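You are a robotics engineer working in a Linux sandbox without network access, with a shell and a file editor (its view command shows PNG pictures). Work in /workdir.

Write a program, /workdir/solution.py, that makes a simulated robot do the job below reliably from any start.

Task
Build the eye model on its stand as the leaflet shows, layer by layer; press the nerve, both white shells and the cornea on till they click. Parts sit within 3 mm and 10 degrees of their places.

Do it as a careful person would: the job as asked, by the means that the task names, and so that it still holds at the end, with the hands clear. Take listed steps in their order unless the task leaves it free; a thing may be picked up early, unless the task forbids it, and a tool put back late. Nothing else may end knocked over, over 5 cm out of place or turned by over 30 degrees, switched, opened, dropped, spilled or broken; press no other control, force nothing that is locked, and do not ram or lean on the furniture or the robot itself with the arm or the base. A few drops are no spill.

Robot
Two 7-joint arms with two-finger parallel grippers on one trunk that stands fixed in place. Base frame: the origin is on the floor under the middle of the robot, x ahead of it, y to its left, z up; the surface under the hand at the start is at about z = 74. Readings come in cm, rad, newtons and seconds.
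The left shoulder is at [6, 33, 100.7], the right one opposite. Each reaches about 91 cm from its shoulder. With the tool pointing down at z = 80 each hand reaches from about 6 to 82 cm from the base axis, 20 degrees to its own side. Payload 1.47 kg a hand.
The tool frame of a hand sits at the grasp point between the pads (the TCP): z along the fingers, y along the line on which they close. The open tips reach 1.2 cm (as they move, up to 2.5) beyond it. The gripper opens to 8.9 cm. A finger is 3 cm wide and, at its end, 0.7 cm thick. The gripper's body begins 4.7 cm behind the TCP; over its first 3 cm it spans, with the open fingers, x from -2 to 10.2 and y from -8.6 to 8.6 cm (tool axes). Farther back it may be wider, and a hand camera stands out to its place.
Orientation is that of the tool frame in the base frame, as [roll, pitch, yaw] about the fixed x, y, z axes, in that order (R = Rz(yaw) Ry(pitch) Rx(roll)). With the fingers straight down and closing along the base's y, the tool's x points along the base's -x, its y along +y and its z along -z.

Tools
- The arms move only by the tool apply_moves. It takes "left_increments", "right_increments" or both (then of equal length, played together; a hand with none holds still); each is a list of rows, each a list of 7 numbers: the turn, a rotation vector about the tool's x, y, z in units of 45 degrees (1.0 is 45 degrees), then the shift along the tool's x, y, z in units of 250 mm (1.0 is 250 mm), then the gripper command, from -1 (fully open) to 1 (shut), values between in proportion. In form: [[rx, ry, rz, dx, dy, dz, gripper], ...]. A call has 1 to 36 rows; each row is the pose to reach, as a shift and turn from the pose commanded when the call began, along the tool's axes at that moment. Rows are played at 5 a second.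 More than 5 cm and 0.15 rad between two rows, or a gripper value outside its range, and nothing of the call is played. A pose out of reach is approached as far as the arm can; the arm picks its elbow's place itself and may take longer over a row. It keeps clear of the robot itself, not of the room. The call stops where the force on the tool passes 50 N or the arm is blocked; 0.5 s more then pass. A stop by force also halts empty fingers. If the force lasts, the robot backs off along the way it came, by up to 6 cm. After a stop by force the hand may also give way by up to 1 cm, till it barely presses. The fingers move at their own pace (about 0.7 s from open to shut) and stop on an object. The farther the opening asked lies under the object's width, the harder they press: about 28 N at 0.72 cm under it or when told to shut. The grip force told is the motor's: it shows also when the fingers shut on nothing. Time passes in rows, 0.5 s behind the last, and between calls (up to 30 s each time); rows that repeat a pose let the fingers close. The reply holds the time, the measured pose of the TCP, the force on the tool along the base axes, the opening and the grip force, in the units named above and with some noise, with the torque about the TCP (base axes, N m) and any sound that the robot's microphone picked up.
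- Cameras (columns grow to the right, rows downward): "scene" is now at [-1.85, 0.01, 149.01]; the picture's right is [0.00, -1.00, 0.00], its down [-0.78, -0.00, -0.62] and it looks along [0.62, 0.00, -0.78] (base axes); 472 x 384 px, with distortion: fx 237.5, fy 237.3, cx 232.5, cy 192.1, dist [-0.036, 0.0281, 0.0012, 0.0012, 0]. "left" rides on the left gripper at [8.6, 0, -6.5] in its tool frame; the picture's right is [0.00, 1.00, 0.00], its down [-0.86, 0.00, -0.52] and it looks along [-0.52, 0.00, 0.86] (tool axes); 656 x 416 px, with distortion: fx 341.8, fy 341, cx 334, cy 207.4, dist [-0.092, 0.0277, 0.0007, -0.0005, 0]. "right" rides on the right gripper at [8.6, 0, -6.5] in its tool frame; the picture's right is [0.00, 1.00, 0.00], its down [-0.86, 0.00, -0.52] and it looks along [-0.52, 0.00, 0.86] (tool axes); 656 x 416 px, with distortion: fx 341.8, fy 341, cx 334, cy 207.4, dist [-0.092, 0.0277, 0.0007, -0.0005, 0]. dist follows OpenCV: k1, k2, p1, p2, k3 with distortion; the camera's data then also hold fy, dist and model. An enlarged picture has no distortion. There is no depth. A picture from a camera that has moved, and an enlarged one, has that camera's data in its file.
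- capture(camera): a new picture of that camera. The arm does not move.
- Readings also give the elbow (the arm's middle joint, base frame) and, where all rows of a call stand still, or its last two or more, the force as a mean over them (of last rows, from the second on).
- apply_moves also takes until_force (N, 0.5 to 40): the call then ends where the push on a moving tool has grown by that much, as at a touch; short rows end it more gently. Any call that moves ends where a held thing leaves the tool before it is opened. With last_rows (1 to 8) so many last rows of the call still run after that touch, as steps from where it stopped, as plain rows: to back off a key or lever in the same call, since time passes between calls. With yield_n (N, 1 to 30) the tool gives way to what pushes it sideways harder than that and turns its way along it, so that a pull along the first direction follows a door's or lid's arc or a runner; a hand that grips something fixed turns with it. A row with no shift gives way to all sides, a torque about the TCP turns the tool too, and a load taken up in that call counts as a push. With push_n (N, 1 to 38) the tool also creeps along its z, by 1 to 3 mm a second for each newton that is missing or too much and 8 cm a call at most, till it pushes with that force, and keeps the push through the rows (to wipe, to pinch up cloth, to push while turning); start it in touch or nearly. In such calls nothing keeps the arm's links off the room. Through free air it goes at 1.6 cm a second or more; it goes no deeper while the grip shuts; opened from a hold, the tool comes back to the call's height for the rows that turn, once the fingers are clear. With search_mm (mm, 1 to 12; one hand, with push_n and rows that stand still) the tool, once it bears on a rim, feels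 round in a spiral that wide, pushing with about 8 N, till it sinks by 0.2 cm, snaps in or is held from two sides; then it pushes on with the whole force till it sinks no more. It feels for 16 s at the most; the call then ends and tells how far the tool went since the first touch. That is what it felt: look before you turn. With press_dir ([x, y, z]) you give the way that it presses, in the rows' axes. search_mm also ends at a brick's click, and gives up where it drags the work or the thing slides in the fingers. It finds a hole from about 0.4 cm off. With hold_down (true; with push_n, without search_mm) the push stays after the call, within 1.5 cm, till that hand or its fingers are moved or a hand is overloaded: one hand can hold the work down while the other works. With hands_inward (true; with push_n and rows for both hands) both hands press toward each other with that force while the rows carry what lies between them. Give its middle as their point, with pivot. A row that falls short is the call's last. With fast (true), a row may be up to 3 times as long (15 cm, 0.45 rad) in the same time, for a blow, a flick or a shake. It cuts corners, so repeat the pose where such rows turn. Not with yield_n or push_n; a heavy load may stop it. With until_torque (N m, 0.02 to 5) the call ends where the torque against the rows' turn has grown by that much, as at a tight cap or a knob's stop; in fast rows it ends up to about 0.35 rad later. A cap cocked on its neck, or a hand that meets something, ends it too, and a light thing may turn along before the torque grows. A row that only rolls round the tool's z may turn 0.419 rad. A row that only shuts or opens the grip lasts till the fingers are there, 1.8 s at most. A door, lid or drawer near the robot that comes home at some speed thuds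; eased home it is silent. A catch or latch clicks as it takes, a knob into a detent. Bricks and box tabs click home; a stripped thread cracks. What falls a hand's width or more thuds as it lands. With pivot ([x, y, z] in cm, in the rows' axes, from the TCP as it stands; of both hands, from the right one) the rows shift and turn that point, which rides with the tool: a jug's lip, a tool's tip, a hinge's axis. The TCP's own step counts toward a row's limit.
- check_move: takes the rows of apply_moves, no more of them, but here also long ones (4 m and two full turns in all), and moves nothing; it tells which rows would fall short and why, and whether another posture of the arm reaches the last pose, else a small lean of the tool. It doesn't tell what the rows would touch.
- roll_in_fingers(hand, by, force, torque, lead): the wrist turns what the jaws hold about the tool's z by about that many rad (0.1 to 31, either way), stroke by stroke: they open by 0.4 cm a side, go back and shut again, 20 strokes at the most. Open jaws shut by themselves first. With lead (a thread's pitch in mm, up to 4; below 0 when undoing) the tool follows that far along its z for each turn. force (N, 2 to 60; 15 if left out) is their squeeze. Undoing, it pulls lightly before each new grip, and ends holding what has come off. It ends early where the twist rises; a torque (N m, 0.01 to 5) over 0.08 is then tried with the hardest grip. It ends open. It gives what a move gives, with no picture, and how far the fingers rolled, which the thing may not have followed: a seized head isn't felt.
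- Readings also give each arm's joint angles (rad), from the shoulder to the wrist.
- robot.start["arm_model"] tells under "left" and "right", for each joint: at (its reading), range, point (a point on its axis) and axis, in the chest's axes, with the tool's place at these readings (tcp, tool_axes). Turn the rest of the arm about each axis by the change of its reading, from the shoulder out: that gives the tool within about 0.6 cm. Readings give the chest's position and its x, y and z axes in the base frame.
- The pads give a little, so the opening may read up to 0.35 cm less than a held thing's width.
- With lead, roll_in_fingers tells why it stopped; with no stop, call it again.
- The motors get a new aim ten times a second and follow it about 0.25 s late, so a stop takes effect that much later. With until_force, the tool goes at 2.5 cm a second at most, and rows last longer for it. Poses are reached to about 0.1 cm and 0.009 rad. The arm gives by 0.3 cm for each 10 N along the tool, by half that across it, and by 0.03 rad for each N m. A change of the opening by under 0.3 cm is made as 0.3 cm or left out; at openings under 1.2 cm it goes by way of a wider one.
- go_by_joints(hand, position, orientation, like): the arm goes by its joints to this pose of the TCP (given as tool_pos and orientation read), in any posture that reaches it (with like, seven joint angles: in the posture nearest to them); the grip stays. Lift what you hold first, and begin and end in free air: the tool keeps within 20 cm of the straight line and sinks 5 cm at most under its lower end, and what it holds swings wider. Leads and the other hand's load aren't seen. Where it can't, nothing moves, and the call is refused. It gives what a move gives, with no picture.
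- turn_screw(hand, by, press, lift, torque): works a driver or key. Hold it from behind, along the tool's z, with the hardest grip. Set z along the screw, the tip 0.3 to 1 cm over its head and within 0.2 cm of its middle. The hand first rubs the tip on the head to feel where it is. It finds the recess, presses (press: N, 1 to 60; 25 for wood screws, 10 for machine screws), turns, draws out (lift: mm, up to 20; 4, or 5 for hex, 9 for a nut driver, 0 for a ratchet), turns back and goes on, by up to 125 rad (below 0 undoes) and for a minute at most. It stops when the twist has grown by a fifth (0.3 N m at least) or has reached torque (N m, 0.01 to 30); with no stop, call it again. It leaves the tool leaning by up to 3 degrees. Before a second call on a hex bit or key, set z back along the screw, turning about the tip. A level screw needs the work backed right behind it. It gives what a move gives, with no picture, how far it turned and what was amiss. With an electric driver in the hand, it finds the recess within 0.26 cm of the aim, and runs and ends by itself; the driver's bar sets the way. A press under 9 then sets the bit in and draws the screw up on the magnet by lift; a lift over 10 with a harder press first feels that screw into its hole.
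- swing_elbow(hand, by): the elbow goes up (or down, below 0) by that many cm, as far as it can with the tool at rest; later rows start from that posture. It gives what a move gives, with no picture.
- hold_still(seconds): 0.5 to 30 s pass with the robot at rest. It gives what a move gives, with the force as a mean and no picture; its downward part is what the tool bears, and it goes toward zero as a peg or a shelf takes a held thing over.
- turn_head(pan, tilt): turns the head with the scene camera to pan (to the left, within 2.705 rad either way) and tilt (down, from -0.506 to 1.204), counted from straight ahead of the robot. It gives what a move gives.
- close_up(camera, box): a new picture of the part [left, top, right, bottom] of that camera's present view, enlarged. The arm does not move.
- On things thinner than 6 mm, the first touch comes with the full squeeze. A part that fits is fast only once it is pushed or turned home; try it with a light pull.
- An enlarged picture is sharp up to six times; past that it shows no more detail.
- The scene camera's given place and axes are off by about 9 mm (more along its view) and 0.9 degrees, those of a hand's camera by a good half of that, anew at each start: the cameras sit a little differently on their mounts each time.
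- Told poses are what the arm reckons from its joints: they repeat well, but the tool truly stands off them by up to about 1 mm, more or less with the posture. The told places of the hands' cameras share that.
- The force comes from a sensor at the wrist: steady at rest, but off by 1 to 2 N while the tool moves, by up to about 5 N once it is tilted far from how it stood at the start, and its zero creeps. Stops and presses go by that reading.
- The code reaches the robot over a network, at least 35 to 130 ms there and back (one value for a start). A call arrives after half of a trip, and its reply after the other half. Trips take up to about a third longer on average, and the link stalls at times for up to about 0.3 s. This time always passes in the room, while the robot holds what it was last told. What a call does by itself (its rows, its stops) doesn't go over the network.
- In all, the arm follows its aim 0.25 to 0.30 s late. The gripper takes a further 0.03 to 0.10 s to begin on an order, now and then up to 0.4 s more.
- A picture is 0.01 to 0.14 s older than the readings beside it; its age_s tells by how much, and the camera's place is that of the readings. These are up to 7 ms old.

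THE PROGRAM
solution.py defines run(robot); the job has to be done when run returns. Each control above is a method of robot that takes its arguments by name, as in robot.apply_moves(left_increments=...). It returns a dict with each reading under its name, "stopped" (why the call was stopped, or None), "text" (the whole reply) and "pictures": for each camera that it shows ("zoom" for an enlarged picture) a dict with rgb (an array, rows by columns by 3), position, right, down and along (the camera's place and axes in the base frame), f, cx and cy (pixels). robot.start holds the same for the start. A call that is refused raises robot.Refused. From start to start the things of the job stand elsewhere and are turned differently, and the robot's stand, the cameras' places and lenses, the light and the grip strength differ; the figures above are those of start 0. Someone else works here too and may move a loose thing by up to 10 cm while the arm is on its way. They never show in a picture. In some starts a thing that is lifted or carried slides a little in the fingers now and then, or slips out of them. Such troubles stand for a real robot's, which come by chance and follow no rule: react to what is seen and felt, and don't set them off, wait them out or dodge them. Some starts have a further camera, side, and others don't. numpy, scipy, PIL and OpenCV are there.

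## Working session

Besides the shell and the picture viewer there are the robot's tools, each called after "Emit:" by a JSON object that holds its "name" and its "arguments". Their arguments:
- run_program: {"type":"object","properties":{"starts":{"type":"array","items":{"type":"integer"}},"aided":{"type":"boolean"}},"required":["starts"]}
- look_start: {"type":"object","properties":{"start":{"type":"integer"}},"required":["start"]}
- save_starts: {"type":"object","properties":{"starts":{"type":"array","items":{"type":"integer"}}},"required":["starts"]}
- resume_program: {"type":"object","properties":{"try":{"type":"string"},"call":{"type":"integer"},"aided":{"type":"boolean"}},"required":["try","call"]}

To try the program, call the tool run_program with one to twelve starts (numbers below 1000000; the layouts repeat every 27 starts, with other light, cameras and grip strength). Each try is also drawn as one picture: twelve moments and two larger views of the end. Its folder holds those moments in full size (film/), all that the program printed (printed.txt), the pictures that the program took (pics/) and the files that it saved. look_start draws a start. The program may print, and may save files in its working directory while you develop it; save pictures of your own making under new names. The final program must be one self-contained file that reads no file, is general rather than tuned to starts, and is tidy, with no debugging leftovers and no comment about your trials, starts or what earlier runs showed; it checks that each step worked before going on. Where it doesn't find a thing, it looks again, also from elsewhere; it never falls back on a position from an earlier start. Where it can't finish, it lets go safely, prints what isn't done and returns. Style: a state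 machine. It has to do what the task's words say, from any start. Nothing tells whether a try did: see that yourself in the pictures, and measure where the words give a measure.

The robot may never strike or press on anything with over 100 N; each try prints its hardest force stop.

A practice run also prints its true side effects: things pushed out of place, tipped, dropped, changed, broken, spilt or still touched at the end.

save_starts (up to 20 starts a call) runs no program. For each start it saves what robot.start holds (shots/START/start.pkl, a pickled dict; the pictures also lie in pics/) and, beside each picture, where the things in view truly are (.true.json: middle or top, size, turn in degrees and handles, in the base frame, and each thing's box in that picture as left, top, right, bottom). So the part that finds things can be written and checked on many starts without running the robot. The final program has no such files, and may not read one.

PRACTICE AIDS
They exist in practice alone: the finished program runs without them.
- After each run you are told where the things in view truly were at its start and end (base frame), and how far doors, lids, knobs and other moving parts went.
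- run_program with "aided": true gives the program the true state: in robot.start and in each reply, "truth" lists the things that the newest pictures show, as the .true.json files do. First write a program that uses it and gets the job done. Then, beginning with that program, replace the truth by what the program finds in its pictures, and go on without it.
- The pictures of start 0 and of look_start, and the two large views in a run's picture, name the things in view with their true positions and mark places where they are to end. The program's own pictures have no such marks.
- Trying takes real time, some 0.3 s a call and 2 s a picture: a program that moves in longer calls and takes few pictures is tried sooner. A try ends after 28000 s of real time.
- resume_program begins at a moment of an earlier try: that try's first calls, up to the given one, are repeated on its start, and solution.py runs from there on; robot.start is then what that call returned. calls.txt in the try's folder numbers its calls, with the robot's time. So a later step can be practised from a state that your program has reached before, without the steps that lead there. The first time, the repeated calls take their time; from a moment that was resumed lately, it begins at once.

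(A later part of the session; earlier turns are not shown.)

```bash
cd /workdir && cat src/32_*.py src/34_*.py
```

```text
# ---------------------------------------------------------------- measuring things in pictures

FINE = (0.25, 0.2, 0.15, 0.1, 0.08, 0.08)

# Edges of the wide-open fingers, as pairs of end points; the other finger is their mirror image.
FINGER_EDGES = np.array([
    [(-1.512, 4.46, -2.4), (-1.512, 4.46, 0.8)],
    [(-1.2, 4.53, 1.2), (1.1, 4.53, 1.2)],
    [(1.6, 5.14, -0.2), (1.6, 5.14, 0.9)],
    [(1.513, 4.75, 1.037), (1.513, 5.0, 1.037)],
    [(0.87, 5.77, -2.6), (0.87, 5.77, -1.0)]])


def finger_edges():
    points, tangents = [], []
    for start, end in np.concatenate([FINGER_EDGES, FINGER_EDGES * (1, -1, 1)]):
        count = int(norm(end - start) / 0.08)
        points.append(np.linspace(start, end, count))
        tangents.append(np.tile(unit(end - start), (count, 1)))
    return np.vstack(points), np.vstack(tangents)


def seen_edges(body, view, others):
    points, tangents, tinted = body.edges(view.eye, 0.1 + body.shape.radius / 50)
    seen = view.shows(points)
    for other in others:
        if norm(np.cross(other.centre - view.eye, unit(body.centre - view.eye))) < body.shape.reach + other.shape.reach:
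            seen &= ~other.hides(points, view.eye, 0.04)
    return points[seen], tangents[seen], tinted[seen]


def fit(body, views, others=(), reaches=FINE, slack=(1.0, 30.0)):
    """Moves the body till its edges lie on those of the pictures. The slack (cm, degrees) says how far
    the first guess may be off. The result tells how much of its edges was found (support, 0 to 1)."""
    guess, drifts = body, np.zeros((len(views), 3))
    unsure = [0.0001 * norm(view.eye - body.centre) ** 2 if len(views) > 1 else 1e-4 for view in views]
    prior = 1 / np.repeat([slack[0], np.radians(slack[1]), *unsure], 3) ** 2
    for reach in reaches:
        normal = np.diag(prior)
        wish = prior * np.concatenate([guess.centre - body.centre, np.cross(body.axis, guess.axis), -drifts.ravel()])
        found = []
        for k, view in enumerate(views):
            points, tangents, tinted = seen_edges(body, view, others)
            if len(points) < 8:
                continue
            across, miss, clearness = view.find_edges(points + drifts[k], tangents, tinted, reach)
            noise = max(0.02, 0.4 * view.pixel_at(body.centre))
            slopes = np.zeros((len(points), len(prior)))
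            slopes[:, :6] = np.hstack([across, np.cross(points - body.centre, across)])
            slopes[:, 6 + 3 * k:9 + 3 * k] = across
            weighted = slopes.T * clearness / (1 + (miss / max(reach / 4, noise)) ** 2) / (2 * noise) ** 2
            normal += weighted @ slopes
            wish += weighted @ miss
            found.append(clearness * np.exp(-0.5 * (miss / (1.5 * noise)) ** 2))
        step = np.linalg.solve(normal, wish)
        body = Body(body.name, body.centre + step[:3], rotation(step[3:6]) @ body.axis)
        drifts += step[6:].reshape(-1, 3)
    found = np.concatenate(found or [[0.0]])
    body.support, body.merit = float(found.mean()), float((found - 0.3).sum())
    return body


def share_in_view(body, view):
    return float(view.shows(facing_grid(view, body.centre, 0.7 * body.shape.reach, 0.35 * body.shape.reach)[0]).mean())


def facing_grid(view, centre, half, cell):
    """A square of points round the centre that faces the camera, and its two axes."""
    axes = frame_on(unit(view.eye - centre))[:, :2].T
    steps = np.arange(-round(half / cell), round(half / cell) + 1) * cell
    return centre + grid(steps, steps) @ axes, axes


class Patch:
    """A piece of a picture round a point, turned to face the camera, in which a shape is searched."""

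    TURNS = 24

    def __init__(self, view, name, near, leeway):
        shape = SHAPES[name]
        self.name, self.near, self.eye, self.templates = name, near, view.eye, {}
        self.towards, self.cell = unit(view.eye - near), 0.045 + shape.radius / 70
        points, self.axes = facing_grid(view, near, shape.reach * 1.25 + leeway + 0.2, self.cell)
        image = cv2.resize(view.sample(cv2.resize(points, None, fx=2, fy=2)), points.shape[:2], interpolation=cv2.INTER_AREA)
        maps = np.where(view.shows(points), self._edge_maps(np.log(image), name in GLASS) - 0.3, 0)
        self.span, self.middle = int(leeway / self.cell), len(points) // 2
        self.windows = np.lib.stride_tricks.sliding_window_view(maps.astype(np.float32), (2 * self.span + 1,) * 2, axis=(1, 2))

    def _edge_maps(self, image, with_tint):
        """For each direction, how near each pixel is to an edge across it; then the same for tint that ends there."""
        rows, columns = np.gradient(cv2.GaussianBlur(image, (0, 0), 0.7), axis=(0, 1))
        turns = np.arange(self.TURNS) * 2 * np.pi / self.TURNS
        slopes = [(rows * np.cos(a) + columns * np.sin(a), columns * np.cos(a) - rows * np.sin(a)) for a in turns]
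        rises = [np.linalg.norm(across, axis=2) - 1.3 * np.linalg.norm(along, axis=2)
                 for across, along in slopes[:self.TURNS // 2]] * 2
        if with_tint:
            rises += [-across @ GLASS_TINT - 1.3 * np.abs(along @ GLASS_TINT) for across, along in slopes]
        rises = np.maximum(rises, 0).astype(np.float32) ** 2
        return np.array([cv2.GaussianBlur(rise / (rise + 0.04 ** 2), (0, 0), 0.7) for rise in rises])

    def _template(self, polar):
        if polar not in self.templates:
            axis = self.towards * np.cos(np.radians(polar)) + self.axes[0] * np.sin(np.radians(polar))
            points, tangents, tinted = Body(self.name, self.near, axis).edges(self.eye, 2.5 * self.cell)
            nearness = norm(self.eye - self.near) / ((self.eye - points) @ self.towards)
            self.templates[polar] = ((points - self.near) @ self.axes.T @ (1, 1j) * nearness / self.cell,
                                     np.angle(np.cross(tangents, points - self.eye) @ self.axes.T @ (1, 1j)), tinted)
        return self.templates[polar]

    def match(self, axis):
        """The best score of the shape with this axis, and a point on the ray through its middle."""
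        spots, normals, tinted = self._template(3 * round(angle(axis, self.towards) / 3))
        spin = np.angle(self.axes @ axis @ (1, 1j))
        spots = spots * np.exp(1j * spin) + (self.middle - self.span + 0.5) * (1 + 1j)
        kinds = np.round((normals + spin) * self.TURNS / (2 * np.pi)).astype(int) % self.TURNS + self.TURNS * tinted
        score = self.windows[kinds, spots.real.astype(int), spots.imag.astype(int)].sum(0)
        best = np.unravel_index(score.argmax(), score.shape)
        return score[best], self.near + (np.array(best) - self.span) * self.cell @ self.axes


def directions_near(axis, degrees, step=9.0):
    axes, found = frame_on(axis), []
    for polar in np.radians(np.arange(0, degrees + 0.1, step)):
        spins = np.linspace(0, 2 * np.pi, int(360 / step * np.sin(polar)) + 2)[:-1]
        found += [axes @ vec(np.sin(polar) * np.cos(a), np.sin(polar) * np.sin(a), np.cos(polar)) for a in spins]
    return found


def search(guess, views, leeway, degrees, others=()):
    """The pose that explains the pictures best, among all shifts and tilts round the guess."""
    views = [view for view in views if share_in_view(guess, view) > 0.35]
    patches = [Patch(view, guess.name, guess.centre, leeway) for view in views]

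    def ranked(axes):
        results = []
        for axis in axes:
            normal, wish, total = np.eye(3) * 0.005, guess.centre * 0.005, 0
            for patch in patches:
                score, point = patch.match(axis)
                ray = unit(point - patch.eye)
                off_ray = np.eye(3) - np.outer(ray, ray)
                normal, wish, total = normal + off_ray, wish + off_ray @ point, total + score
            results.append((total, Body(guess.name, np.linalg.solve(normal, wish), axis)))
        return [body for _, body in sorted(results, key=lambda result: -result[0])]

    tilted = []
    for body in ranked(directions_near(guess.axis, min(degrees, 90) if guess.name in REVERSIBLE else degrees)):
        if degrees and len(tilted) < 3 and all(angle(body.axis, other.axis) > 14 for other in tilted):
            tilted.append(body)
    starts = [guess, *ranked([guess.axis]), *(ranked(directions_near(body.axis, 6, 3))[0] for body in tilted)]
    fits = [fit(body, views, others, (0.15, 0.15, 0.12, 0.1, 0.08), (0.4, 8 if degrees else 0.1)) for body in starts]
    return max(fits, key=lambda body: body.merit - abs(body.merit) * angle(body.axis, guess.axis) / 600)


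def calibrate(camera, finger_views, body=None, body_views=(), reaches=FINE):
    """Finds the camera's mount from the fingers and from a body that stood still for several views."""
    fingers = finger_edges()
    prior = 1 / np.concatenate([[0.6] * 3, [0.015] * 3, [1.0] * 3, [0.005] * 3, [0.012] * 3 * len(body_views)]) ** 2
    for reach in reaches:
        normal, wish = np.diag(prior), np.zeros(len(prior))
        wish[:6] = prior[:6] * np.concatenate([CAMERA.at - camera.mount.at, rotvec(CAMERA.axes @ camera.mount.axes.T)])
        for k, view in enumerate([*body_views, *finger_views]):
            on_body = k < len(body_views)
            points, tangents = seen_edges(body, view, ())[:2] if on_body else (view.tool @ fingers[0], fingers[1] @ view.tool.axes.T)
            if len(points) < 8:
                continue
            across, miss, clearness = view.find_edges(points, tangents, False, reach)
            slopes = np.zeros((len(points), len(prior)))
            slopes[:, :6] = -np.hstack([across @ view.tool.axes, np.cross(points - view.eye, across) @ view.tool.axes])
            if on_body:
                slopes[:, 6:12] = np.hstack([across, np.cross(points - body.centre, across)])
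                slopes[:, 12 + 3 * k:15 + 3 * k] = across
            weighted = slopes.T * clearness ** 2 / (1 + (miss / max(reach / 5, 0.015)) ** 2) / 0.03 ** 2
            normal += weighted @ slopes
            wish += weighted @ miss
        step = np.linalg.solve(normal, wish)
        camera.mount = Pose(camera.mount.at + step[:3], rotation(step[3:6]) @ camera.mount.axes)
        if body_views:
            body = Body(body.name, body.centre + step[6:9], body.axis)
    return body


def calibrate_roughly(camera, views):
    """Tries all small shifts of the camera for the one that puts the fingers on edges of the pictures."""
    points, tangents = finger_edges()
    across = unit(np.cross(tangents, points - CAMERA.at)) * 0.06
    camera.mount = CAMERA
    for cell in (0.12, 0.04):
        steps = np.arange(-12, 13) * cell if cell > 0.1 else np.arange(-3, 4) * cell
        shifts = grid(steps, steps, steps * 1.2).reshape(-1, 3) @ CAMERA.axes.T
        spots, score = points[::4] - shifts[:, None], 0
        for view in views:
            rise = np.log(view.sample(view.tool @ (spots + across[::4])) / view.sample(view.tool @ (spots - across[::4]))).mean(2)
            score = score + np.tanh(2 * np.abs(rise)).sum(1)
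        camera.mount = camera.mount.shifted(shifts[score.argmax()])
    calibrate(camera, views, reaches=(0.2, 0.15, 0.12, 0.1))


# ---------------------------------------------------------------- finding things on the table

CELL = 0.25
MAP = grid(np.arange(25, 100, CELL), np.arange(-65, 65, CELL))

# Ranges of log(red / green), log(green / blue) and log brightness, each relative to the bare table.
WHITE, CLEAR = ((-0.02, 0.14), (-0.04, 0.11), (-0.15, 9)), ((-0.24, -0.02), (-0.17, 0.02), (-0.35, 9))
COLOURS = {
    "stand": ((-0.1, 0.15), (-0.2, 0.1), (-9, -0.7)),
    "nerve": ((-0.05, 0.33), (0.45, 9), (-1.2, 9)),
    "back shell": WHITE,
    "choroid": ((0.25, 9), (-0.15, 0.2), (-9, -0.65)),
    "retina": ((0.35, 9), (0.28, 9), (-1.6, 9)),
    "vitreous": CLEAR,
    "lens": ((-0.06, 0.18), (0.0, 0.45), (0.15, 9)),
    "ring": ((0.25, 9), (-0.3, 0.1), (-0.9, 9)),
    "iris": ((-9, -0.2), (-9, -0.12), (-1.5, 9)),
    "front shell": WHITE,
    "cornea": CLEAR,
    "board": ((-0.12, 0.1), (-0.16, 0.05), (-9, -0.32)),
}

BOARD = vec(9.5, 8.5, 0.8)  # half length, half width, thickness
# What stands on the left and on the right board: place, outer radius, inner radius and height.
FIXTURES = (
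    ((4.9, 4.2, 0.4, 0, 0.6), (-4.75, 4.2, 1.05, 0, 0.8), (-6.2, -4.5, 0.88, 0.5, 1.1), (-1.0, -4.5, 0.8, 0, 0.8),
     (4.95, -4.5, 1.97, 1.65, 0.25)),
    ((5.5, 4.5, 1.87, 1.55, 0.25), (-0.55, 4.5, 1.74, 1.4, 0.25), (-6.2, 4.5, 0.5, 0, 0.8), (-5.5, -4.5, 1.64, 1.35, 0.25)))


def map_points(z):
    return np.dstack([MAP, np.full(MAP.shape[:2], z)])


def map_index(points):
    index = np.round((points[..., :2] - MAP[0, 0]) / CELL).astype(int)
    return tuple(np.moveaxis(np.clip(index, 0, np.array(MAP.shape[:2]) - 1), -1, 0))


def disc(radius):
    return cv2.getStructuringElement(cv2.MORPH_ELLIPSE, (2 * int(radius / CELL) + 1,) * 2)


def inside(area):
    """How far each place of the map lies within the area."""
    return CELL * cv2.distanceTransform(area.astype(np.uint8), cv2.DIST_L2, 5)


def distances(point):
    return np.linalg.norm(MAP - point[:2], axis=2)


def table_colour(views, table):
    """The log colour of the near part of the table, most of which is bare."""
    points, near = map_points(table), (MAP[..., 0] < 65) & (np.abs(MAP[..., 1]) < 40)
    return np.median(np.log(np.vstack([view.sample(points)[view.shows(points) & near] for view in views])), 0)


def hues(view, points):
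    colour = np.log(view.sample(points)) - view.camera.white
    return colour @ np.array([[1, 0, 1 / 3], [-1, 1, 1 / 3], [0, -1, 1 / 3]])


def from_above(view, z):
    """The map as the view shows it if all lay at height z: its hues, where it is covered, and where it is bare
    table. That is what is smooth and can be flooded from the near side without crossing an edge."""
    z = round(z, 1)
    if z not in view.maps:
        points = map_points(z)
        covered = view.shows(points, 0.25) & (np.linalg.norm(points - view.eye, axis=2) < 2.2 * (view.eye[2] - z))
        hue = cv2.GaussianBlur(hues(view, points).astype(np.float32), (0, 0), 0.6)
        slope = np.linalg.norm(np.stack(np.gradient(hue, axis=(0, 1))), axis=(0, 3))
        smooth = covered & (slope < 0.045) & (np.abs(hue[..., :2]).max(2) < 0.13) & (hue[..., 2] > -0.6)
        count, labels, stats, _ = cv2.connectedComponentsWithStats(
            cv2.morphologyEx(smooth.astype(np.uint8), cv2.MORPH_OPEN, disc(0.5)), connectivity=4)
        near = np.unique(labels[MAP[..., 0] < view.eye[0] + 6])
        table = [k for k in near if k and stats[k, 4] * CELL ** 2 > 30 and hue[labels == k, 2].mean() > -0.35]
        view.maps[z] = hue, covered, np.isin(labels, table)
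    return view.maps[z]


def likeness(name, hue):
    low, high = np.array(COLOURS[name], np.float32).T
    return np.clip(0.5 + np.minimum(hue - low, high - hue) / (0.03, 0.03, 0.2), 0, 1).prod(-1)


def colour_map(name, views, z):
    """For each place of the map, the share of the views covering it that show this colour; and where any covers it."""
    maps = [from_above(view, z) for view in views]
    count = sum(covered.astype(np.float32) for _, covered, _ in maps)
    total = sum(likeness(name, hue) * (covered & ~bare) for hue, covered, bare in maps)
    return (total / np.maximum(count, 1)).astype(np.float32), count > 0


def candidates(name, views, table, allowed):
    """Places where a blot has the colour and the size of the part, best first."""
    shape, z = SHAPES[name], table + (1.2 if name == "stand" else 2.0)
    alike = colour_map(name, views, z)[0]
    radius = max(shape.radius, 1.2)
    inner, outer = (cv2.filter2D(alike, -1, disc(r).astype(np.float32)) for r in (radius, shape.reach + 2))
    score = inner / disc(radius).sum() - (outer - inner) / (disc(shape.reach + 2).sum() - disc(radius).sum())
    score *= allowed
    found = []
    while len(found) < 5 and score.max() > 0.12:
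        place = MAP[np.unravel_index(score.argmax(), score.shape)]
        found.append(vec(*place, z))
        score[distances(place) < shape.reach + 1] = 0
    return found


def credit(body, views):
    """How much speaks for a fitted part, from 0 to 1: its edges, how fully it is seen, its colour, and its being upright."""
    shown, shares = [0.0], []
    for view in views:
        shown.append(view.shows(body.edges(view.eye, 0.2)[0]).mean())
        if shown[-1] > 0.55:
            points = facing_grid(view, body.centre, 0.7 * body.shape.radius, 0.1)[0]
            shares.append(likeness(body.name, cv2.blur(hues(view, points), (3, 3))).mean())
    return body.support * min(max(shown) / 0.8, 1) * min(2 * np.mean(shares or [0]), 1) * (1 - body.tilt() / 600)


def fit_board(pose, views):
    """Moves the board till its outline lies on edges of the pictures."""
    for reach in (1.5, 1.2, 0.9, 0.6, 0.4, 0.3):
        normal, wish = np.diag([1.0, 1.0, 100.0]), np.zeros(3)
        for view, (k, sign) in itertools.product(views, itertools.product((0, 1), (1, -1))):
            out, along = sign * pose.axes[:, k], pose.axes[:, 1 - k]
            middle = pose.at + out * BOARD[k]
            middle -= UP * BOARD[2] * ((view.eye - middle) @ out > 0)
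            points = middle + np.linspace(-0.9, 0.9, 21)[:, None] * along * BOARD[1 - k]
            points = points[view.shows(points, 0.3)]
            if len(points):
                across, miss, clearness = view.find_edges(points, np.tile(along, (len(points), 1)), False, reach)
                slopes = np.column_stack([across[:, :2], np.cross(points - pose.at, across)[:, 2]])
                weighted = slopes.T * clearness / (1 + (3 * miss / reach) ** 2) / 0.3 ** 2
                normal, wish = normal + weighted @ slopes, wish + weighted @ miss
        step = np.linalg.solve(normal, wish)
        pose = Pose(pose.at + level(step), rotation(UP * step[2]) @ pose.axes)
    return pose


def find_boards(views, table):
    """The two dark boards, each as its pose and its fixtures."""
    dark, covered = colour_map("board", views, table + 0.6)
    steps = grid(*[np.arange(-56, 57) * CELL] * 2)
    yaws, scores = np.arange(-42, 43, 3), []
    for yaw in yaws:
        out = (np.abs(steps @ turn(UP, yaw)[:2, :2]) - BOARD[:2]).max(2)
        band = -np.sign(out) * np.clip(1.5 - np.abs(out), 0, 1)
        scores.append(cv2.filter2D((dark - 0.5) * covered, -1, (band / np.abs(band).sum()).astype(np.float32)))
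    scores, boards = np.array(scores), []
    while len(boards) < 2 and scores.max() > 0.15:
        k, *index = np.unravel_index(scores.argmax(), scores.shape)
        place = vec(*MAP[tuple(index)], table + BOARD[2])
        scores[:, distances(place) < 16] = 0
        boards.append((fit_board(Pose(place, turn(UP, yaws[k])), views), FIXTURES[int(place[1] < 0)]))
    return boards


def heights_of_the_rest(bare, from_kit):
    """How high things are taken to be where the map shows neither table nor kit, as two maps. What hides all
    behind it, as the leaflet does, rises steeply. What has table behind it is low, or a shadow if next to the kit."""
    known = cv2.morphologyEx((bare | (from_kit < 1)).astype(np.uint8), cv2.MORPH_CLOSE, disc(1.5)) > 0
    last = np.where(known, MAP[..., 0], 0).max(0).astype(np.float32)
    last = np.maximum(cv2.morphologyEx(last[None], cv2.MORPH_CLOSE, np.ones((1, int(10 / CELL) | 1)))[0], 50)
    tall, low = MAP[..., 0] > last, ~known & (from_kit > 3.5) & (MAP[..., 0] > 42)
    return np.minimum(2.75 * inside(tall), 27), np.minimum(2.75 * inside(low), 7.5)
```

```bash
cd /workdir && cat src/36_*.py src/40_*.py
```

```text
# ---------------------------------------------------------------- what is where

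class Part:
    """How a part is handled. Its bottom ends at seat over the table, centred on the guide. The pads pinch it
    at height pinch and reach past that by one of the bites. It may be let go as high as drop over its seat.
    It is pressed down at height press_at, with the fingers press_opening apart."""

    def __init__(self, name, guide, seat, pinch, bites, drop, press_at, press_opening, clicks=False):
        self.name, self.guide, self.seat, self.pinch, self.bites, self.drop = name, guide, seat, pinch, bites, drop
        self.press_at, self.press_opening, self.clicks = press_at, press_opening, clicks
        self.shape = SHAPES[name]
        self.width = 2 * self.shape.radius


PARTS = (
    Part("nerve", "stand", 1.36, 3.5, (0.75, 0.4), 0.0, 4.61, 0.0, clicks=True),
    Part("back shell", "nerve", 5.38, 3.35, (1.0, 0.6), 0.0, 1.33, 0.0, clicks=True),
    Part("choroid", "back shell", 6.44, 2.5, (0.35,), 0.6, 2.7, 4.3),
    Part("retina", "choroid", 6.74, 2.45, (0.35,), 0.6, 2.7, 3.7),
    Part("vitreous", "retina", 7.01, 1.85, (0.25,), 1.1, 2.75, 2.2),
    Part("lens", "vitreous", 9.51, 0.5, (0.25,), 0.3, 0.93, 0.0),
    Part("ring", "lens", 9.77, 0.6, (0.4, 0.25), 0.2, 0.9, 2.5),
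    Part("iris", "ring", 10.44, 0.25, (0.2,), 0.4, 0.4, 0.0),
    Part("front shell", "back shell", 8.78, 0.3, (0.15,), 0.1, 2.63, 2.0, clicks=True),
    Part("cornea", "front shell", 11.09, 0.55, (0.2,), 0.1, 1.36, 0.0, clicks=True),
)
NERVE = PARTS[0]
SHAPES.update({f"model {count}": Stack([("stand", 0)] + [(part.name, part.seat) for part in PARTS[:count]])
               for count in range(len(PARTS) + 1)})
# Parts of a clear colour are looked for first, so that the white and the glassy ones aren't mistaken for them.
PLAINEST_FIRST = ("nerve", "choroid", "retina", "iris", "ring", "front shell", "back shell", "vitreous", "lens", "cornea")


def hand_boxes(opening):
    """The hand without its fingers, as boxes in the tool frame: body, camera and wrist."""
    span = max(opening / 2 + 4.2, 6.0)
    return np.array([[(-2, -span, -11), (2, span, -4.7)], [(2, -3, -10), (10.2, 3, -4.7)],
                     [(-4.4, -4.4, -30), (4.4, 4.4, -11)]])


def finger_boxes(opening):
    inner, outer, tip = opening / 2, opening / 2 + 1.5, tip_depth(opening)
    return np.array([[(-PAD, inner, -4.7), (PAD, outer, tip)], [(-PAD, -outer, -4.7), (PAD, -inner, tip)]])


class Scene:
    """The table, the boards, the stand with what is built on it, the loose parts, and the height of all else."""

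    def __init__(self):
        self.table, self.foot, self.done = 74.0, None, 0
        self.boards, self.loose, self.doubts, self.giver = [], {}, [], None
        self.heights = np.zeros(MAP.shape[:2])
        self.bare = self.in_front = np.zeros(MAP.shape[:2], bool)

    def on_stand(self, name, height=0.0):
        return Body(name, self.foot + UP * (height + SHAPES[name].height / 2))

    def seat(self, part):
        return self.on_stand(part.name, part.seat)

    def model(self):
        return self.on_stand(f"model {self.done}")

    def built(self):
        return [] if self.foot is None else [self.on_stand("stand"), *map(self.seat, PARTS[:self.done])]

    def others(self, name=None):
        return [body for body in (*self.built(), *self.loose.values()) if body.name != name]

    def room(self, points, without=None):
        """How far the nearest of the points is from anything but the part named."""
        height = self.heights[map_index(points)]
        over = points[:, 2] - self.table - height
        room = np.where(height > 0, over / 2, over).min()
        for pose, fixtures in self.boards:
            local = pose.inverse() @ points[points[:, 2] < self.table + 5]
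            if len(local):
                out = np.abs(local[:, :2]) - BOARD[:2]
                room = min(room, np.maximum(out.max(1), local[:, 2]).min())
                for x, y, outer, inner, top in fixtures:
                    r = np.hypot(local[:, 0] - x, local[:, 1] - y)
                    room = min(room, np.maximum(np.maximum(r - outer, inner - r) - 0.2, local[:, 2] - top).min())
        if self.giver:
            local = self.giver.pose.inverse() @ points
            for low, high in (*hand_boxes(self.giver.opening), *finger_boxes(self.giver.opening)):
                room = min(room, np.maximum(low - local, local - high).max(1).min())
        for body in ([] if self.foot is None else [self.model()]) + list(self.loose.values()):
            near = points[((points - body.centre) ** 2).sum(1) < (body.shape.reach + 3) ** 2]
            if len(near) and body.name != without:
                room = min(room, body.distance(near).min())
        return float(min(room, 3.0))

    def chart(self, views):
        """Maps the bare table and the height of what is neither table nor kit."""
        bare = np.any([from_above(view, self.table)[2] for view in views], 0)
        points = map_points(self.table)
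        gaps = [(np.abs((pose.inverse() @ points)[..., :2]) - BOARD[:2]).max(2) for pose, _ in self.boards]
        from_kit = np.min(gaps + [distances(body.centre) - body.shape.reach for body in self.others()], 0)
        tall, low = heights_of_the_rest(bare, from_kit)
        self.heights, self.in_front = np.maximum(tall, low), tall < 3
        self.bare = bare & (from_kit > 0) & (np.abs(MAP[..., 1]) < 40)

    def find_model(self, views):
        """Looks for the stand all over the table; tells whether it was found."""
        name = f"model {self.done}"
        for place in candidates("stand", views, self.table, True):
            found = search(Body(name, level(place) + UP * (self.table + SHAPES[name].height / 2)), views, 2.0, 0)
            log('model', found.centre, found.support)  #dev
            if found.support > 0.55 and abs(found.lowest() - self.table) < 2.5:
                self.foot = found.at_height(0)
                return True
        return False

    def track_model(self, views, others=()):
        """Brings the model's place up to date; tells whether it is still about there."""
        found = search(self.model(), views, 1.0, 0, others)
        log('track', found.centre - self.model().centre, found.support)  #dev
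        if found.support > 0.5:
            self.foot = found.at_height(0)
        return found.support > 0.5

    def find_parts(self, views, names):
        """Looks for the parts all over the table. A place that has proved wrong before counts for less."""
        self.loose = {}
        for name in sorted(names, key=PLAINEST_FIRST.index):
            places = candidates(name, views, self.table, self.in_front)
            if self.done < len(PARTS) and name == PARTS[self.done].name:
                places.append(self.seat(PARTS[self.done]).centre)
            best = 0.25
            for place in places:
                body = search(Body(name, place), views, 1.2 + SHAPES[name].radius / 2.2, 180)
                taken = any(norm(other.centre - body.centre) < 0.8 * max(other.shape.radius, body.shape.radius)
                            for other in self.others("stand") if other.name != name)
                worth = credit(body, views) * 0.7 ** sum(
                    doubt.name == name and norm(doubt.centre - body.centre) < 1.5 for doubt in self.doubts)
                if worth > best and not (taken and norm(level(body.centre - self.foot)) > 1):
                    best, self.loose[name] = worth, body
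                if best > 0.7:
                    break
            log('found', name, best, name in self.loose and error(self.loose[name]))  #dev


# ---------------------------------------------------------------- the hands

FINGERS_DOWN = np.diag([-1.0, 1.0, -1.0])
TIDY_POSTURE = [0.1, -0.3, 0.0, 2.2, 0.0, 1.2, -2.6]


def tool_axes(yaw, lean=0.0):
    """Fingers down with the camera towards the robot, turned by yaw; a lean lowers the camera."""
    return turn(UP, yaw) @ FINGERS_DOWN @ turn(Y, -lean)


class Slipped(Exception):
    """What a hand held has left its fingers."""


class Stuck(Exception):
    """An arm has met something, or finds no way on from where it is."""


class Link:
    """The robot's controls. It keeps the newest readings, and whether a click was heard."""

    def __init__(self, robot):
        self.robot, self.readings, self.clicked = robot, robot.start, False

    def call(self, control, **arguments):
        reply = getattr(self.robot, control)(**arguments)
        self.clicked |= any(word in str(reply.get("heard")) for word in ("snap", "click"))
        if "left_tool_pos" in reply:
            self.readings = reply
        return reply


class Hand:
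    """One arm. Poses are those of the fingers, as the hand's camera reports them. What it holds is in its own frame."""

    def __init__(self, link, side):
        self.link, self.side, self.sign = link, side, 1 if side == "left" else -1
        self.start = link.robot.start
        self.shoulder = vec(*self.start["chest position"]) + self.start["arm_model"][side]["point"][0]
        self.camera, self.offset, self.asked, self.held, self.stopped = Camera(), Pose(), WIDEST, None, None

    def _read(self, name):
        return self.link.readings[f"{self.side}_{name}"]

    @property
    def pose(self):
        return Pose(self._read("tool_pos"), Rotation.from_euler("xyz", self._read("orientation")).as_matrix()) @ self.offset

    @property
    def opening(self):
        return self._read("opening")

    @property
    def force(self):
        return vec(*self._read("ft_force"))

    @property
    def joints(self):
        return self._read("joint angles")

    def _view(self, picture, held=None):
        view = View(picture, self.camera, self.opening, held)
        self.offset = self.offset @ self.pose.inverse() @ view.tool
        return view

    def look(self):
        return self._view(self.link.call("capture", camera=self.side)["pictures"][self.side], self.held)

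    def zoom(self, body, margin):
        """An enlarged picture of the body and of what lies round it."""
        wide = View(self.start["pictures"][self.side], self.camera, self.opening)
        wide.tool = self.pose
        across = frame_on(unit(body.centre - wide.eye))[:, :2].T * (body.shape.reach + margin)
        middle = wide.project(body.centre)
        half = max(np.linalg.norm(wide.project(body.centre + np.vstack([across, -across])) - middle, axis=1).max(), 20)
        middle = np.clip(middle, 0, wide.size)
        box = np.concatenate([np.maximum(middle - half, 0), np.minimum(middle + half, wide.size)])
        return self._view(self.link.call("close_up", camera=self.side, box=box.tolist())["pictures"]["zoom"])

    def winding(self, pose):
        """How far the wrist is rolled from its stop (0 to 360 degrees), and the tool's lean as a rotation vector."""
        lean = swing(-UP, pose.axes[:, 2])
        yaw = heading(-lean.T @ pose.axes[:, 0])
        return self.sign * (yaw - self._bearing(pose.at, lean)) % 360, rotvec(lean)

    def spare_reach(self, pose):
        """How much farther the wrist could go from the shoulder."""
        along = pose.axes[:, 2]
        arm = pose.at - 24.68 * along - self.shoulder
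        return 64.87 - np.hypot(arm @ along, norm(np.cross(arm, along)) - 7.6)

    def wrist_bend(self, pose):
        """How far the tool is bent down from the line of the forearm, as a sine. Near 0 the wrist flips over."""
        arm = pose.at - 24.68 * pose.axes[:, 2] - self.shoulder
        out = unit(level(arm))
        arm -= 7.6 * square_to(out, pose.axes[:, 2])
        length = np.clip(norm(arm), 6, 65)
        pitch = np.arccos((length ** 2 + 314) / (70.2 * length)) - np.arctan2(arm[2], arm @ out) + 0.22
        return -pose.axes[:, 2] @ (out * np.sin(pitch) + UP * np.cos(pitch))

    def _bearing(self, at, lean):
        return heading(at + 25 * lean[:, 2] - self.shoulder)

    def path(self, goals, step, degrees):
        """Poses through the goals. The wrist rolls the way round that stays off its stop."""
        at, (wound, lean) = self.pose.at, self.winding(self.pose)
        wound += 360 * round((180 + np.degrees(self.joints[6]) - wound) / 360)
        poses = []
        for goal in goals:
            goal_wound, goal_lean = self.winding(goal)
            if abs(goal_wound - wound) > 335:
                goal_wound -= np.copysign(360, goal_wound - wound)
            start_yaw = self._bearing(at, rotation(lean)) + self.sign * wound
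            goal_yaw = self._bearing(goal.at, rotation(goal_lean)) + self.sign * goal_wound
            swept = abs(goal_yaw - start_yaw) + np.degrees(norm(goal_lean - lean))
            count = int(max(norm(goal.at - at) / step, swept / degrees)) + 1
            for k in np.arange(1, count + 1) / count:
                axes = rotation(lean + k * (goal_lean - lean)) @ tool_axes(start_yaw + k * (goal_yaw - start_yaw))
                poses.append(Pose(at + k * (goal.at - at), axes))
            at, wound, lean = goal.at, goal_wound, goal_lean
        return poses

    def _rows(self, poses, openings=None):
        rows, turned, from_here = [], np.zeros(3), self.pose.inverse()
        for pose, opening in zip(poses, openings or [self.asked] * len(poses)):
            step = from_here @ pose
            short = rotvec(step.axes)
            turned = min((short, short - 2 * np.pi * unit(short)), key=lambda way: norm(way - turned))
            grip = float(np.clip(1 - 2 * opening / WIDEST, -1, 1))
            rows.append([*(turned / (np.pi / 4)).tolist(), *(step.at / 25).tolist(), grip])
        return {self.side + "_increments": rows}

    def _move(self, control, **arguments):
        self.stopped = self.link.call(control, **arguments)["stopped"]
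        if self.held and ("left the tool" in str(self.stopped) or self.opening < 2 * self.held.shape.radius - 0.65):
            raise Slipped
        return not self.stopped

    def _play(self, poses, openings=None, **options):
        return self._move("apply_moves", **self._rows(poses, openings), **options)

    def reaches(self, *goals):
        reply = self.link.call("check_move", **self._rows(self.path(goals, 30, 40)))
        return not any("fall short" in key for key in reply)

    def is_at(self, goal):
        return norm(self.pose.at - goal.at) < 0.4 and norm(rotvec(self.pose.axes.T @ goal.axes)) < 0.04

    def go(self, *goals, step=4.0, **options):
        """Moves through the goals; tells whether the last one was reached."""
        poses = self.path(goals, step, 8.0)
        while poses:
            if not self._play(poses[:22], **options):
                return False
            poses = poses[22:]
            if poses and norm(poses[0].at - self.pose.at) > step + 0.6:
                return False
        return self.is_at(goals[-1])

    def withdraw(self, goal):
        """Leaves a place where the hand may have been pressing, so that one move may not be enough."""
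        return any(self.go(goal, step=1.5) for _ in range(3))

    def go_by_joints(self, goal):
        try:
            return self._move("go_by_joints", hand=self.side, position=goal.at.tolist(), like=TIDY_POSTURE,
                              orientation=Rotation.from_matrix(goal.axes).as_euler("xyz").tolist())
        except self.link.robot.Refused:
            return self.go(goal)

    def set_fingers(self, opening):
        """Opens or shuts the fingers gently."""
        self.asked = float(np.clip(opening, 0, WIDEST))
        count = int(np.clip(abs(self.asked - self.opening) / 0.32, 1, 8))
        openings = np.linspace(self.opening, self.asked, count + 1)[1:].tolist() + [self.asked]
        self._play([self.pose] * len(openings), openings)

    def bear_down(self, force, rest, floor):
        """Pushes down harder and harder, up to that force, a click or the floor's height, then eases off again.
        Rest is the force read in free air. The hand gives way to what pushes it sideways."""
        give, inward, was_clicked = 0.03, unit(level(self.shoulder - self.pose.at)), self.link.clicked
        for aim in (force, 1.0):
            for _ in range(14):
                felt, height = self.force - rest, self.pose.at[2]
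                missing = aim - felt[2]
                over = height < floor or self.link.clicked != was_clicked or self.stopped
                if (missing < 0.8 or over) if aim == force else missing > -1.5:
                    break
                down = give * min(missing, max((52 - felt[2]) / 5, 2))
                step = 0.015 * level(felt) + down * (0.25 * inward - UP)
                self._play([self.pose.shifted(step * k) for k in (1 / 3, 2 / 3, 1)])
                gained = (self.force - rest - felt)[2]
                if abs(gained) > 1.5:
                    give = np.clip((down + self.pose.at[2] - height) / gained, 0.025, min(0.085, 1.7 * give))
                log(' bear', self.force - rest, self.pose.at, give * 100, self.link.clicked, self.stopped)  #dev

    def feel_for_hole(self):
        """Feels round with a light push till what the hand holds sinks in."""
        self._play([self.pose] * 4, push_n=10, search_mm=4, press_dir=(-UP @ self.pose.axes).tolist())
```

```bash
cd /workdir && cat src/50_*.py
```

```text
# ---------------------------------------------------------------- planning

STEEPEST = 57.0  # how far the tool may lean from straight down, in degrees
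RELAY_COST = 25.0


@functools.lru_cache(None)
def finger_points(opening, margin=0.0):
    """Points on the fingers in the tool frame; a margin makes them wider and thicker, but no longer."""
    x, out, behind = grid(np.linspace(-1, 1, 9), (0, 0.5, 1), (0, 0.5, 1.2, 2.2, 3.2, 4.2, 5.2)).reshape(-1, 3).T
    finger = np.column_stack([x * (PAD + margin), opening / 2 + out * (finger_thickness(behind) + margin), tip_depth(opening) - behind])
    return np.vstack([finger, finger * (1, -1, 1)])


@functools.lru_cache(None)
def body_points(opening):
    """Points on the rest of the hand, its camera and its wrist."""
    faces = []
    for low, high in hand_boxes(opening):
        points = grid(*[np.linspace(a, b, int((b - a) / 1.8) + 2) for a, b in zip(low, high)]).reshape(-1, 3)
        faces.append(points[((points == low) | (points == high)).any(1)])
    return np.vstack(faces)


def hand_room(scene, pose, opening, without=None):
    """The room round the hand; its body counts as a centimetre thicker than it is."""
    opening = round(opening, 1)
    return min(scene.room(pose @ finger_points(opening), without), scene.room(pose @ body_points(opening)) - 1.0)


def crowding(room, enough=0.8):
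    """A cost that grows as the room round the hand shrinks, and steeply once there is none."""
    return 10 * max(enough - room, 0) + 300 * max(0.1 - room, 0)


def strain(hand, pose):
    """A cost for how near the pose is to what the arm can't do."""
    wound, lean = hand.winding(pose)
    spare = hand.spare_reach(pose)
    if spare < 0.6 or not 12 < wound < 348:
        return np.inf
    return (2 * max(3 - spare, 0) + 100 * max(0.35 - hand.wrist_bend(pose), 0) + 0.02 * abs(wound - 45) + 0.2 * max(25 - wound, 0)
            + 0.08 * np.degrees(norm(lean)))


def cheapest_first(options, extra_cost, limit=70.0):
    """Gives (cost, option) in order of the whole cost. The dear extra cost is worked out only where it can matter."""
    heap = [(cost, k, False) for k, (cost, _) in enumerate(options) if cost < limit]
    heapq.heapify(heap)
    while heap and heap[0][0] < limit:
        cost, k, whole = heapq.heappop(heap)
        if whole:
            yield cost, options[k][1]
        else:
            heapq.heappush(heap, (cost + extra_cost(options[k][1]), k, True))


def approach(pose):
    """The way out of a grasp: upward, between the pads."""
    return square_to(UP, pose.axes[:, 1])


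def raised(hand, pose, by):
    """The pose lifted, and drawn in towards the shoulder where the arm would be too short."""
    lifted = pose.shifted(approach(pose) * by)
    return lifted.shifted(unit(level(hand.shoulder - pose.at)) * 1.2 * max(0.8 - hand.spare_reach(lifted), 0))


def lookouts(scene, hand, point, distance, apart_from=()):
    """Poses from which the hand's camera sees the point, away from the given eyes."""
    options = []
    for yaw, lean in itertools.product(range(0, 360, 15), (0, 12, 24)):
        axes = tool_axes(yaw, lean)
        pose = Pose(point - axes @ (CAMERA @ (UP * distance)), axes)
        if all(norm(pose @ CAMERA.at - eye) > 0.42 * distance for eye in apart_from):
            options.append((strain(hand, pose), pose))
    return cheapest_first(options, lambda pose: crowding(hand_room(scene, pose, WIDEST), 2.0))


def placements(scene, hand, part, held, target, drop):
    """Poses of the hand that bring what it holds onto the target, or as little above it as the fingers allow."""
    tilted = swing(FINGERS_DOWN @ held.axis, target.axis) @ FINGERS_DOWN
    options = []
    for yaw in range(0, 360, 10) if angle(tilted[:, 2], -UP) < STEEPEST else ():
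        axes = turn(UP, yaw) @ tilted
        pose = Pose(target.centre - axes @ held.centre, axes)
        options.append((strain(hand, pose) + strain(hand, pose.shifted(UP * 3)) / 4, pose))

    def extra_cost(pose):
        height = release_height(scene, part, pose)
        body = body_points(round(part.width, 1))
        return 8 * height + 150 * max(height - drop - 0.1, 0) + crowding(scene.room(pose @ body) - 1.0)

    return cheapest_first(options, extra_cost)


def release_height(scene, part, pose):
    """How far over the pose the fingers can open without touching anything."""
    fingers = np.vstack([finger_points(round(part.width + gap, 1)) for gap in (-0.2, 0.5)])
    height = 0.0
    while height < 3:
        missing = 0.05 - scene.room(pose @ fingers + UP * height, part.name)
        if missing <= 0.005:
            break
        height += max(missing, 0.03)
    return height


def spot_for(scene, hand, part):
    """The held part as it would rest on a free piece of table: upright if the hand can lean that far."""
    axis = FINGERS_DOWN @ hand.held.axis
    axis = UP if angle(axis, UP) < STEEPEST else -UP if angle(axis, UP) > 135 else level(axis)
    free = scene.bare.copy()
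    for body in scene.others(part.name):
        free &= distances(body.centre) > body.shape.reach
    cost = (5 * np.maximum(part.shape.reach + 4 - inside(free), 0) + 0.5 * np.abs(distances(hand.shoulder) - 52)
            + 0.15 * distances(hand.pose.at))
    place = vec(*MAP[np.unravel_index(cost.argmin(), cost.shape)], scene.table)
    return Body(part.name, place - UP * Body(part.name, np.zeros(3), axis).lowest(), axis)


def holds(part):
    """Ways to hold a part: the tool's lean from its axis, the height pinched, the bite, and a cost.
    Held from the side or from below, it has to be handed over. For that the nerve is best held by its lower end."""
    waists = ((0.9, 0), (0.5, 4), (2.5, 25), (4.2, 30)) if part is NERVE else ((part.shape.waist, 0),)
    for lean in np.arange(-180, 180, 7.5):
        if abs(lean) < (25 if part is NERVE else STEEPEST):
            for bite in part.bites:
                yield lean, part.pinch, bite, 0.15 * abs(lean) + 10 * (part.bites[0] - bite)
        elif abs(lean) > 65:
            askew = min(abs(abs(lean) - 90), 180 - abs(lean))
            for (pinch, cost), bite in itertools.product(waists, (0.55, 0.4, 0.2)):
                yield lean, pinch, bite, cost + 30 * (part is not NERVE) + 0.15 * askew + 12 * (0.55 - bite)


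def grasps(scene, hand, part, body):
    """Ways to take the part, as the hand's pose and opening, best first. One from which the part
    can't go straight onto the model costs as much as putting it down and taking it anew."""
    options, onward, width = [], {}, round(part.width, 1)
    spins = frame_on(body.axis, UP if 3 < body.tilt() < 177 else X)
    for spin, (lean, pinch, bite, cost) in itertools.product(range(0, 360, 15), holds(part)):
        axes = spins @ tool_axes(spin, lean)
        if axes[2, 2] > -0.57 or abs(axes[2, 1]) > 0.5:
            continue
        low_side = 0.0 if part is NERVE else round(-np.clip(2 * axes[2, 0], -1.1, 1.1), 1)
        for x in {0.0, low_side}:
            pose = Pose(body.at_height(pinch) - axes @ vec(x, 0, tip_depth(part.width) - bite), axes)
            options.append((cost + strain(hand, pose) + abs(x) + 8 * abs(axes[2, 1]), pose))

    def widest(pose):
        """The cost of the best opening to come down with, and that opening."""
        costs = []
        for gap in (1.4, 0.7):
            thin, thick = (scene.room(pose @ finger_points(round(width + gap, 1), margin), part.name) for margin in (0, 0.4))
            costs.append((crowding(thin, 0) + 15 * max(min(thin, 0.1) - thick, 0) + 4 * (1.4 - gap), width + gap))
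        return min(costs)

    def extra_cost(pose):
        cost = widest(pose)[0] + crowding(scene.room(pose @ finger_points(width), part.name), 0)
        cost += crowding(scene.room(pose @ body_points(width + 1.4)) - 1)
        held = pose.inverse() @ body
        if cost > 100 or angle(held.axis, -UP) > STEEPEST:
            return cost
        key = (*np.round(held.centre, 2), *np.round(held.axis, 2))
        if key not in onward:
            onward[key] = next(placements(scene, hand, part, held, scene.seat(part), part.drop), (np.inf,))[0]
        return cost + min(onward[key], RELAY_COST)

    for cost, pose in cheapest_first(options, extra_cost, 150.0):
        log('option', cost)  #dev
        yield pose, widest(pose)[1]


def offerings(scene, hand):
    """Poses in which the hand, pointing inward, holds its part out for the other one: top up, or,
    if the top points away from the hand, between an upper and a lower finger."""
    axis = hand.held.axis
    for up in (Y, -Y) if axis[2] > 0.7 else (square_to(axis, UP) if abs(axis[2]) > 0.4 else axis,):
        tilted = swing(FINGERS_DOWN @ up, UP) @ FINGERS_DOWN
        axes = turn(UP, -90 * hand.sign - heading(tilted[:, 2])) @ tilted
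        for x in (48, 43, 53):
            yield Pose(vec(x, 2 * hand.sign, scene.table + 13 - 7 * min(axes[2, 0], 0)) - axes @ hand.held.centre, axes)


def pressings(scene, hand, part):
    """Poses, with their costs, in which the fingertips lie on the part in its seat."""
    top, options = scene.seat(part).at_height(part.press_at), []
    for yaw, lean in itertools.product(range(0, 360, 15), (0, 5, 10, 15)):
        axes = tool_axes(yaw, lean)
        pose = Pose(top - axes[:, 2] * tip_depth(part.press_opening), axes)
        options.append((strain(hand, pose) + strain(hand, pose.shifted(UP * 3)) / 4 + 2 * lean, pose))
    return cheapest_first(options, lambda pose: crowding(scene.room(pose @ body_points(part.press_opening)) - 1.0))


def routes(scene, hand, goal):
    """Ways to the goal that keep the hand, and what it holds, clear of everything."""
    held, opening = hand.held, max(hand.opening, hand.asked)

    def room(pose):
        free = hand_room(scene, pose, opening)
        return min(free, scene.room(pose @ held.centre[None]) - held.shape.reach + 1) if held else free

    def waypoint(pose, height, inward):
        pose = pose.shifted(UP * max(scene.table + height - pose.at[2], 0) + unit(level(hand.shoulder - pose.at)) * inward)
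        return raised(hand, pose, 0)

    enough = min(1.6, room(hand.pose) - 0.15, room(goal) - 0.15)
    ways = [[goal]]
    for inward, height in itertools.product((0, 8, 16), (12, 17, 23, 30)):
        first, last = waypoint(hand.pose, height, inward), waypoint(goal, height, inward)
        ways += [[last, goal], [first, goal], [first, last, goal]]
    for way in ways:
        if all(hand.spare_reach(pose) > 0.1 and room(pose) >= enough for pose in hand.path(way, 2.0, 10.0)):
            yield way
```

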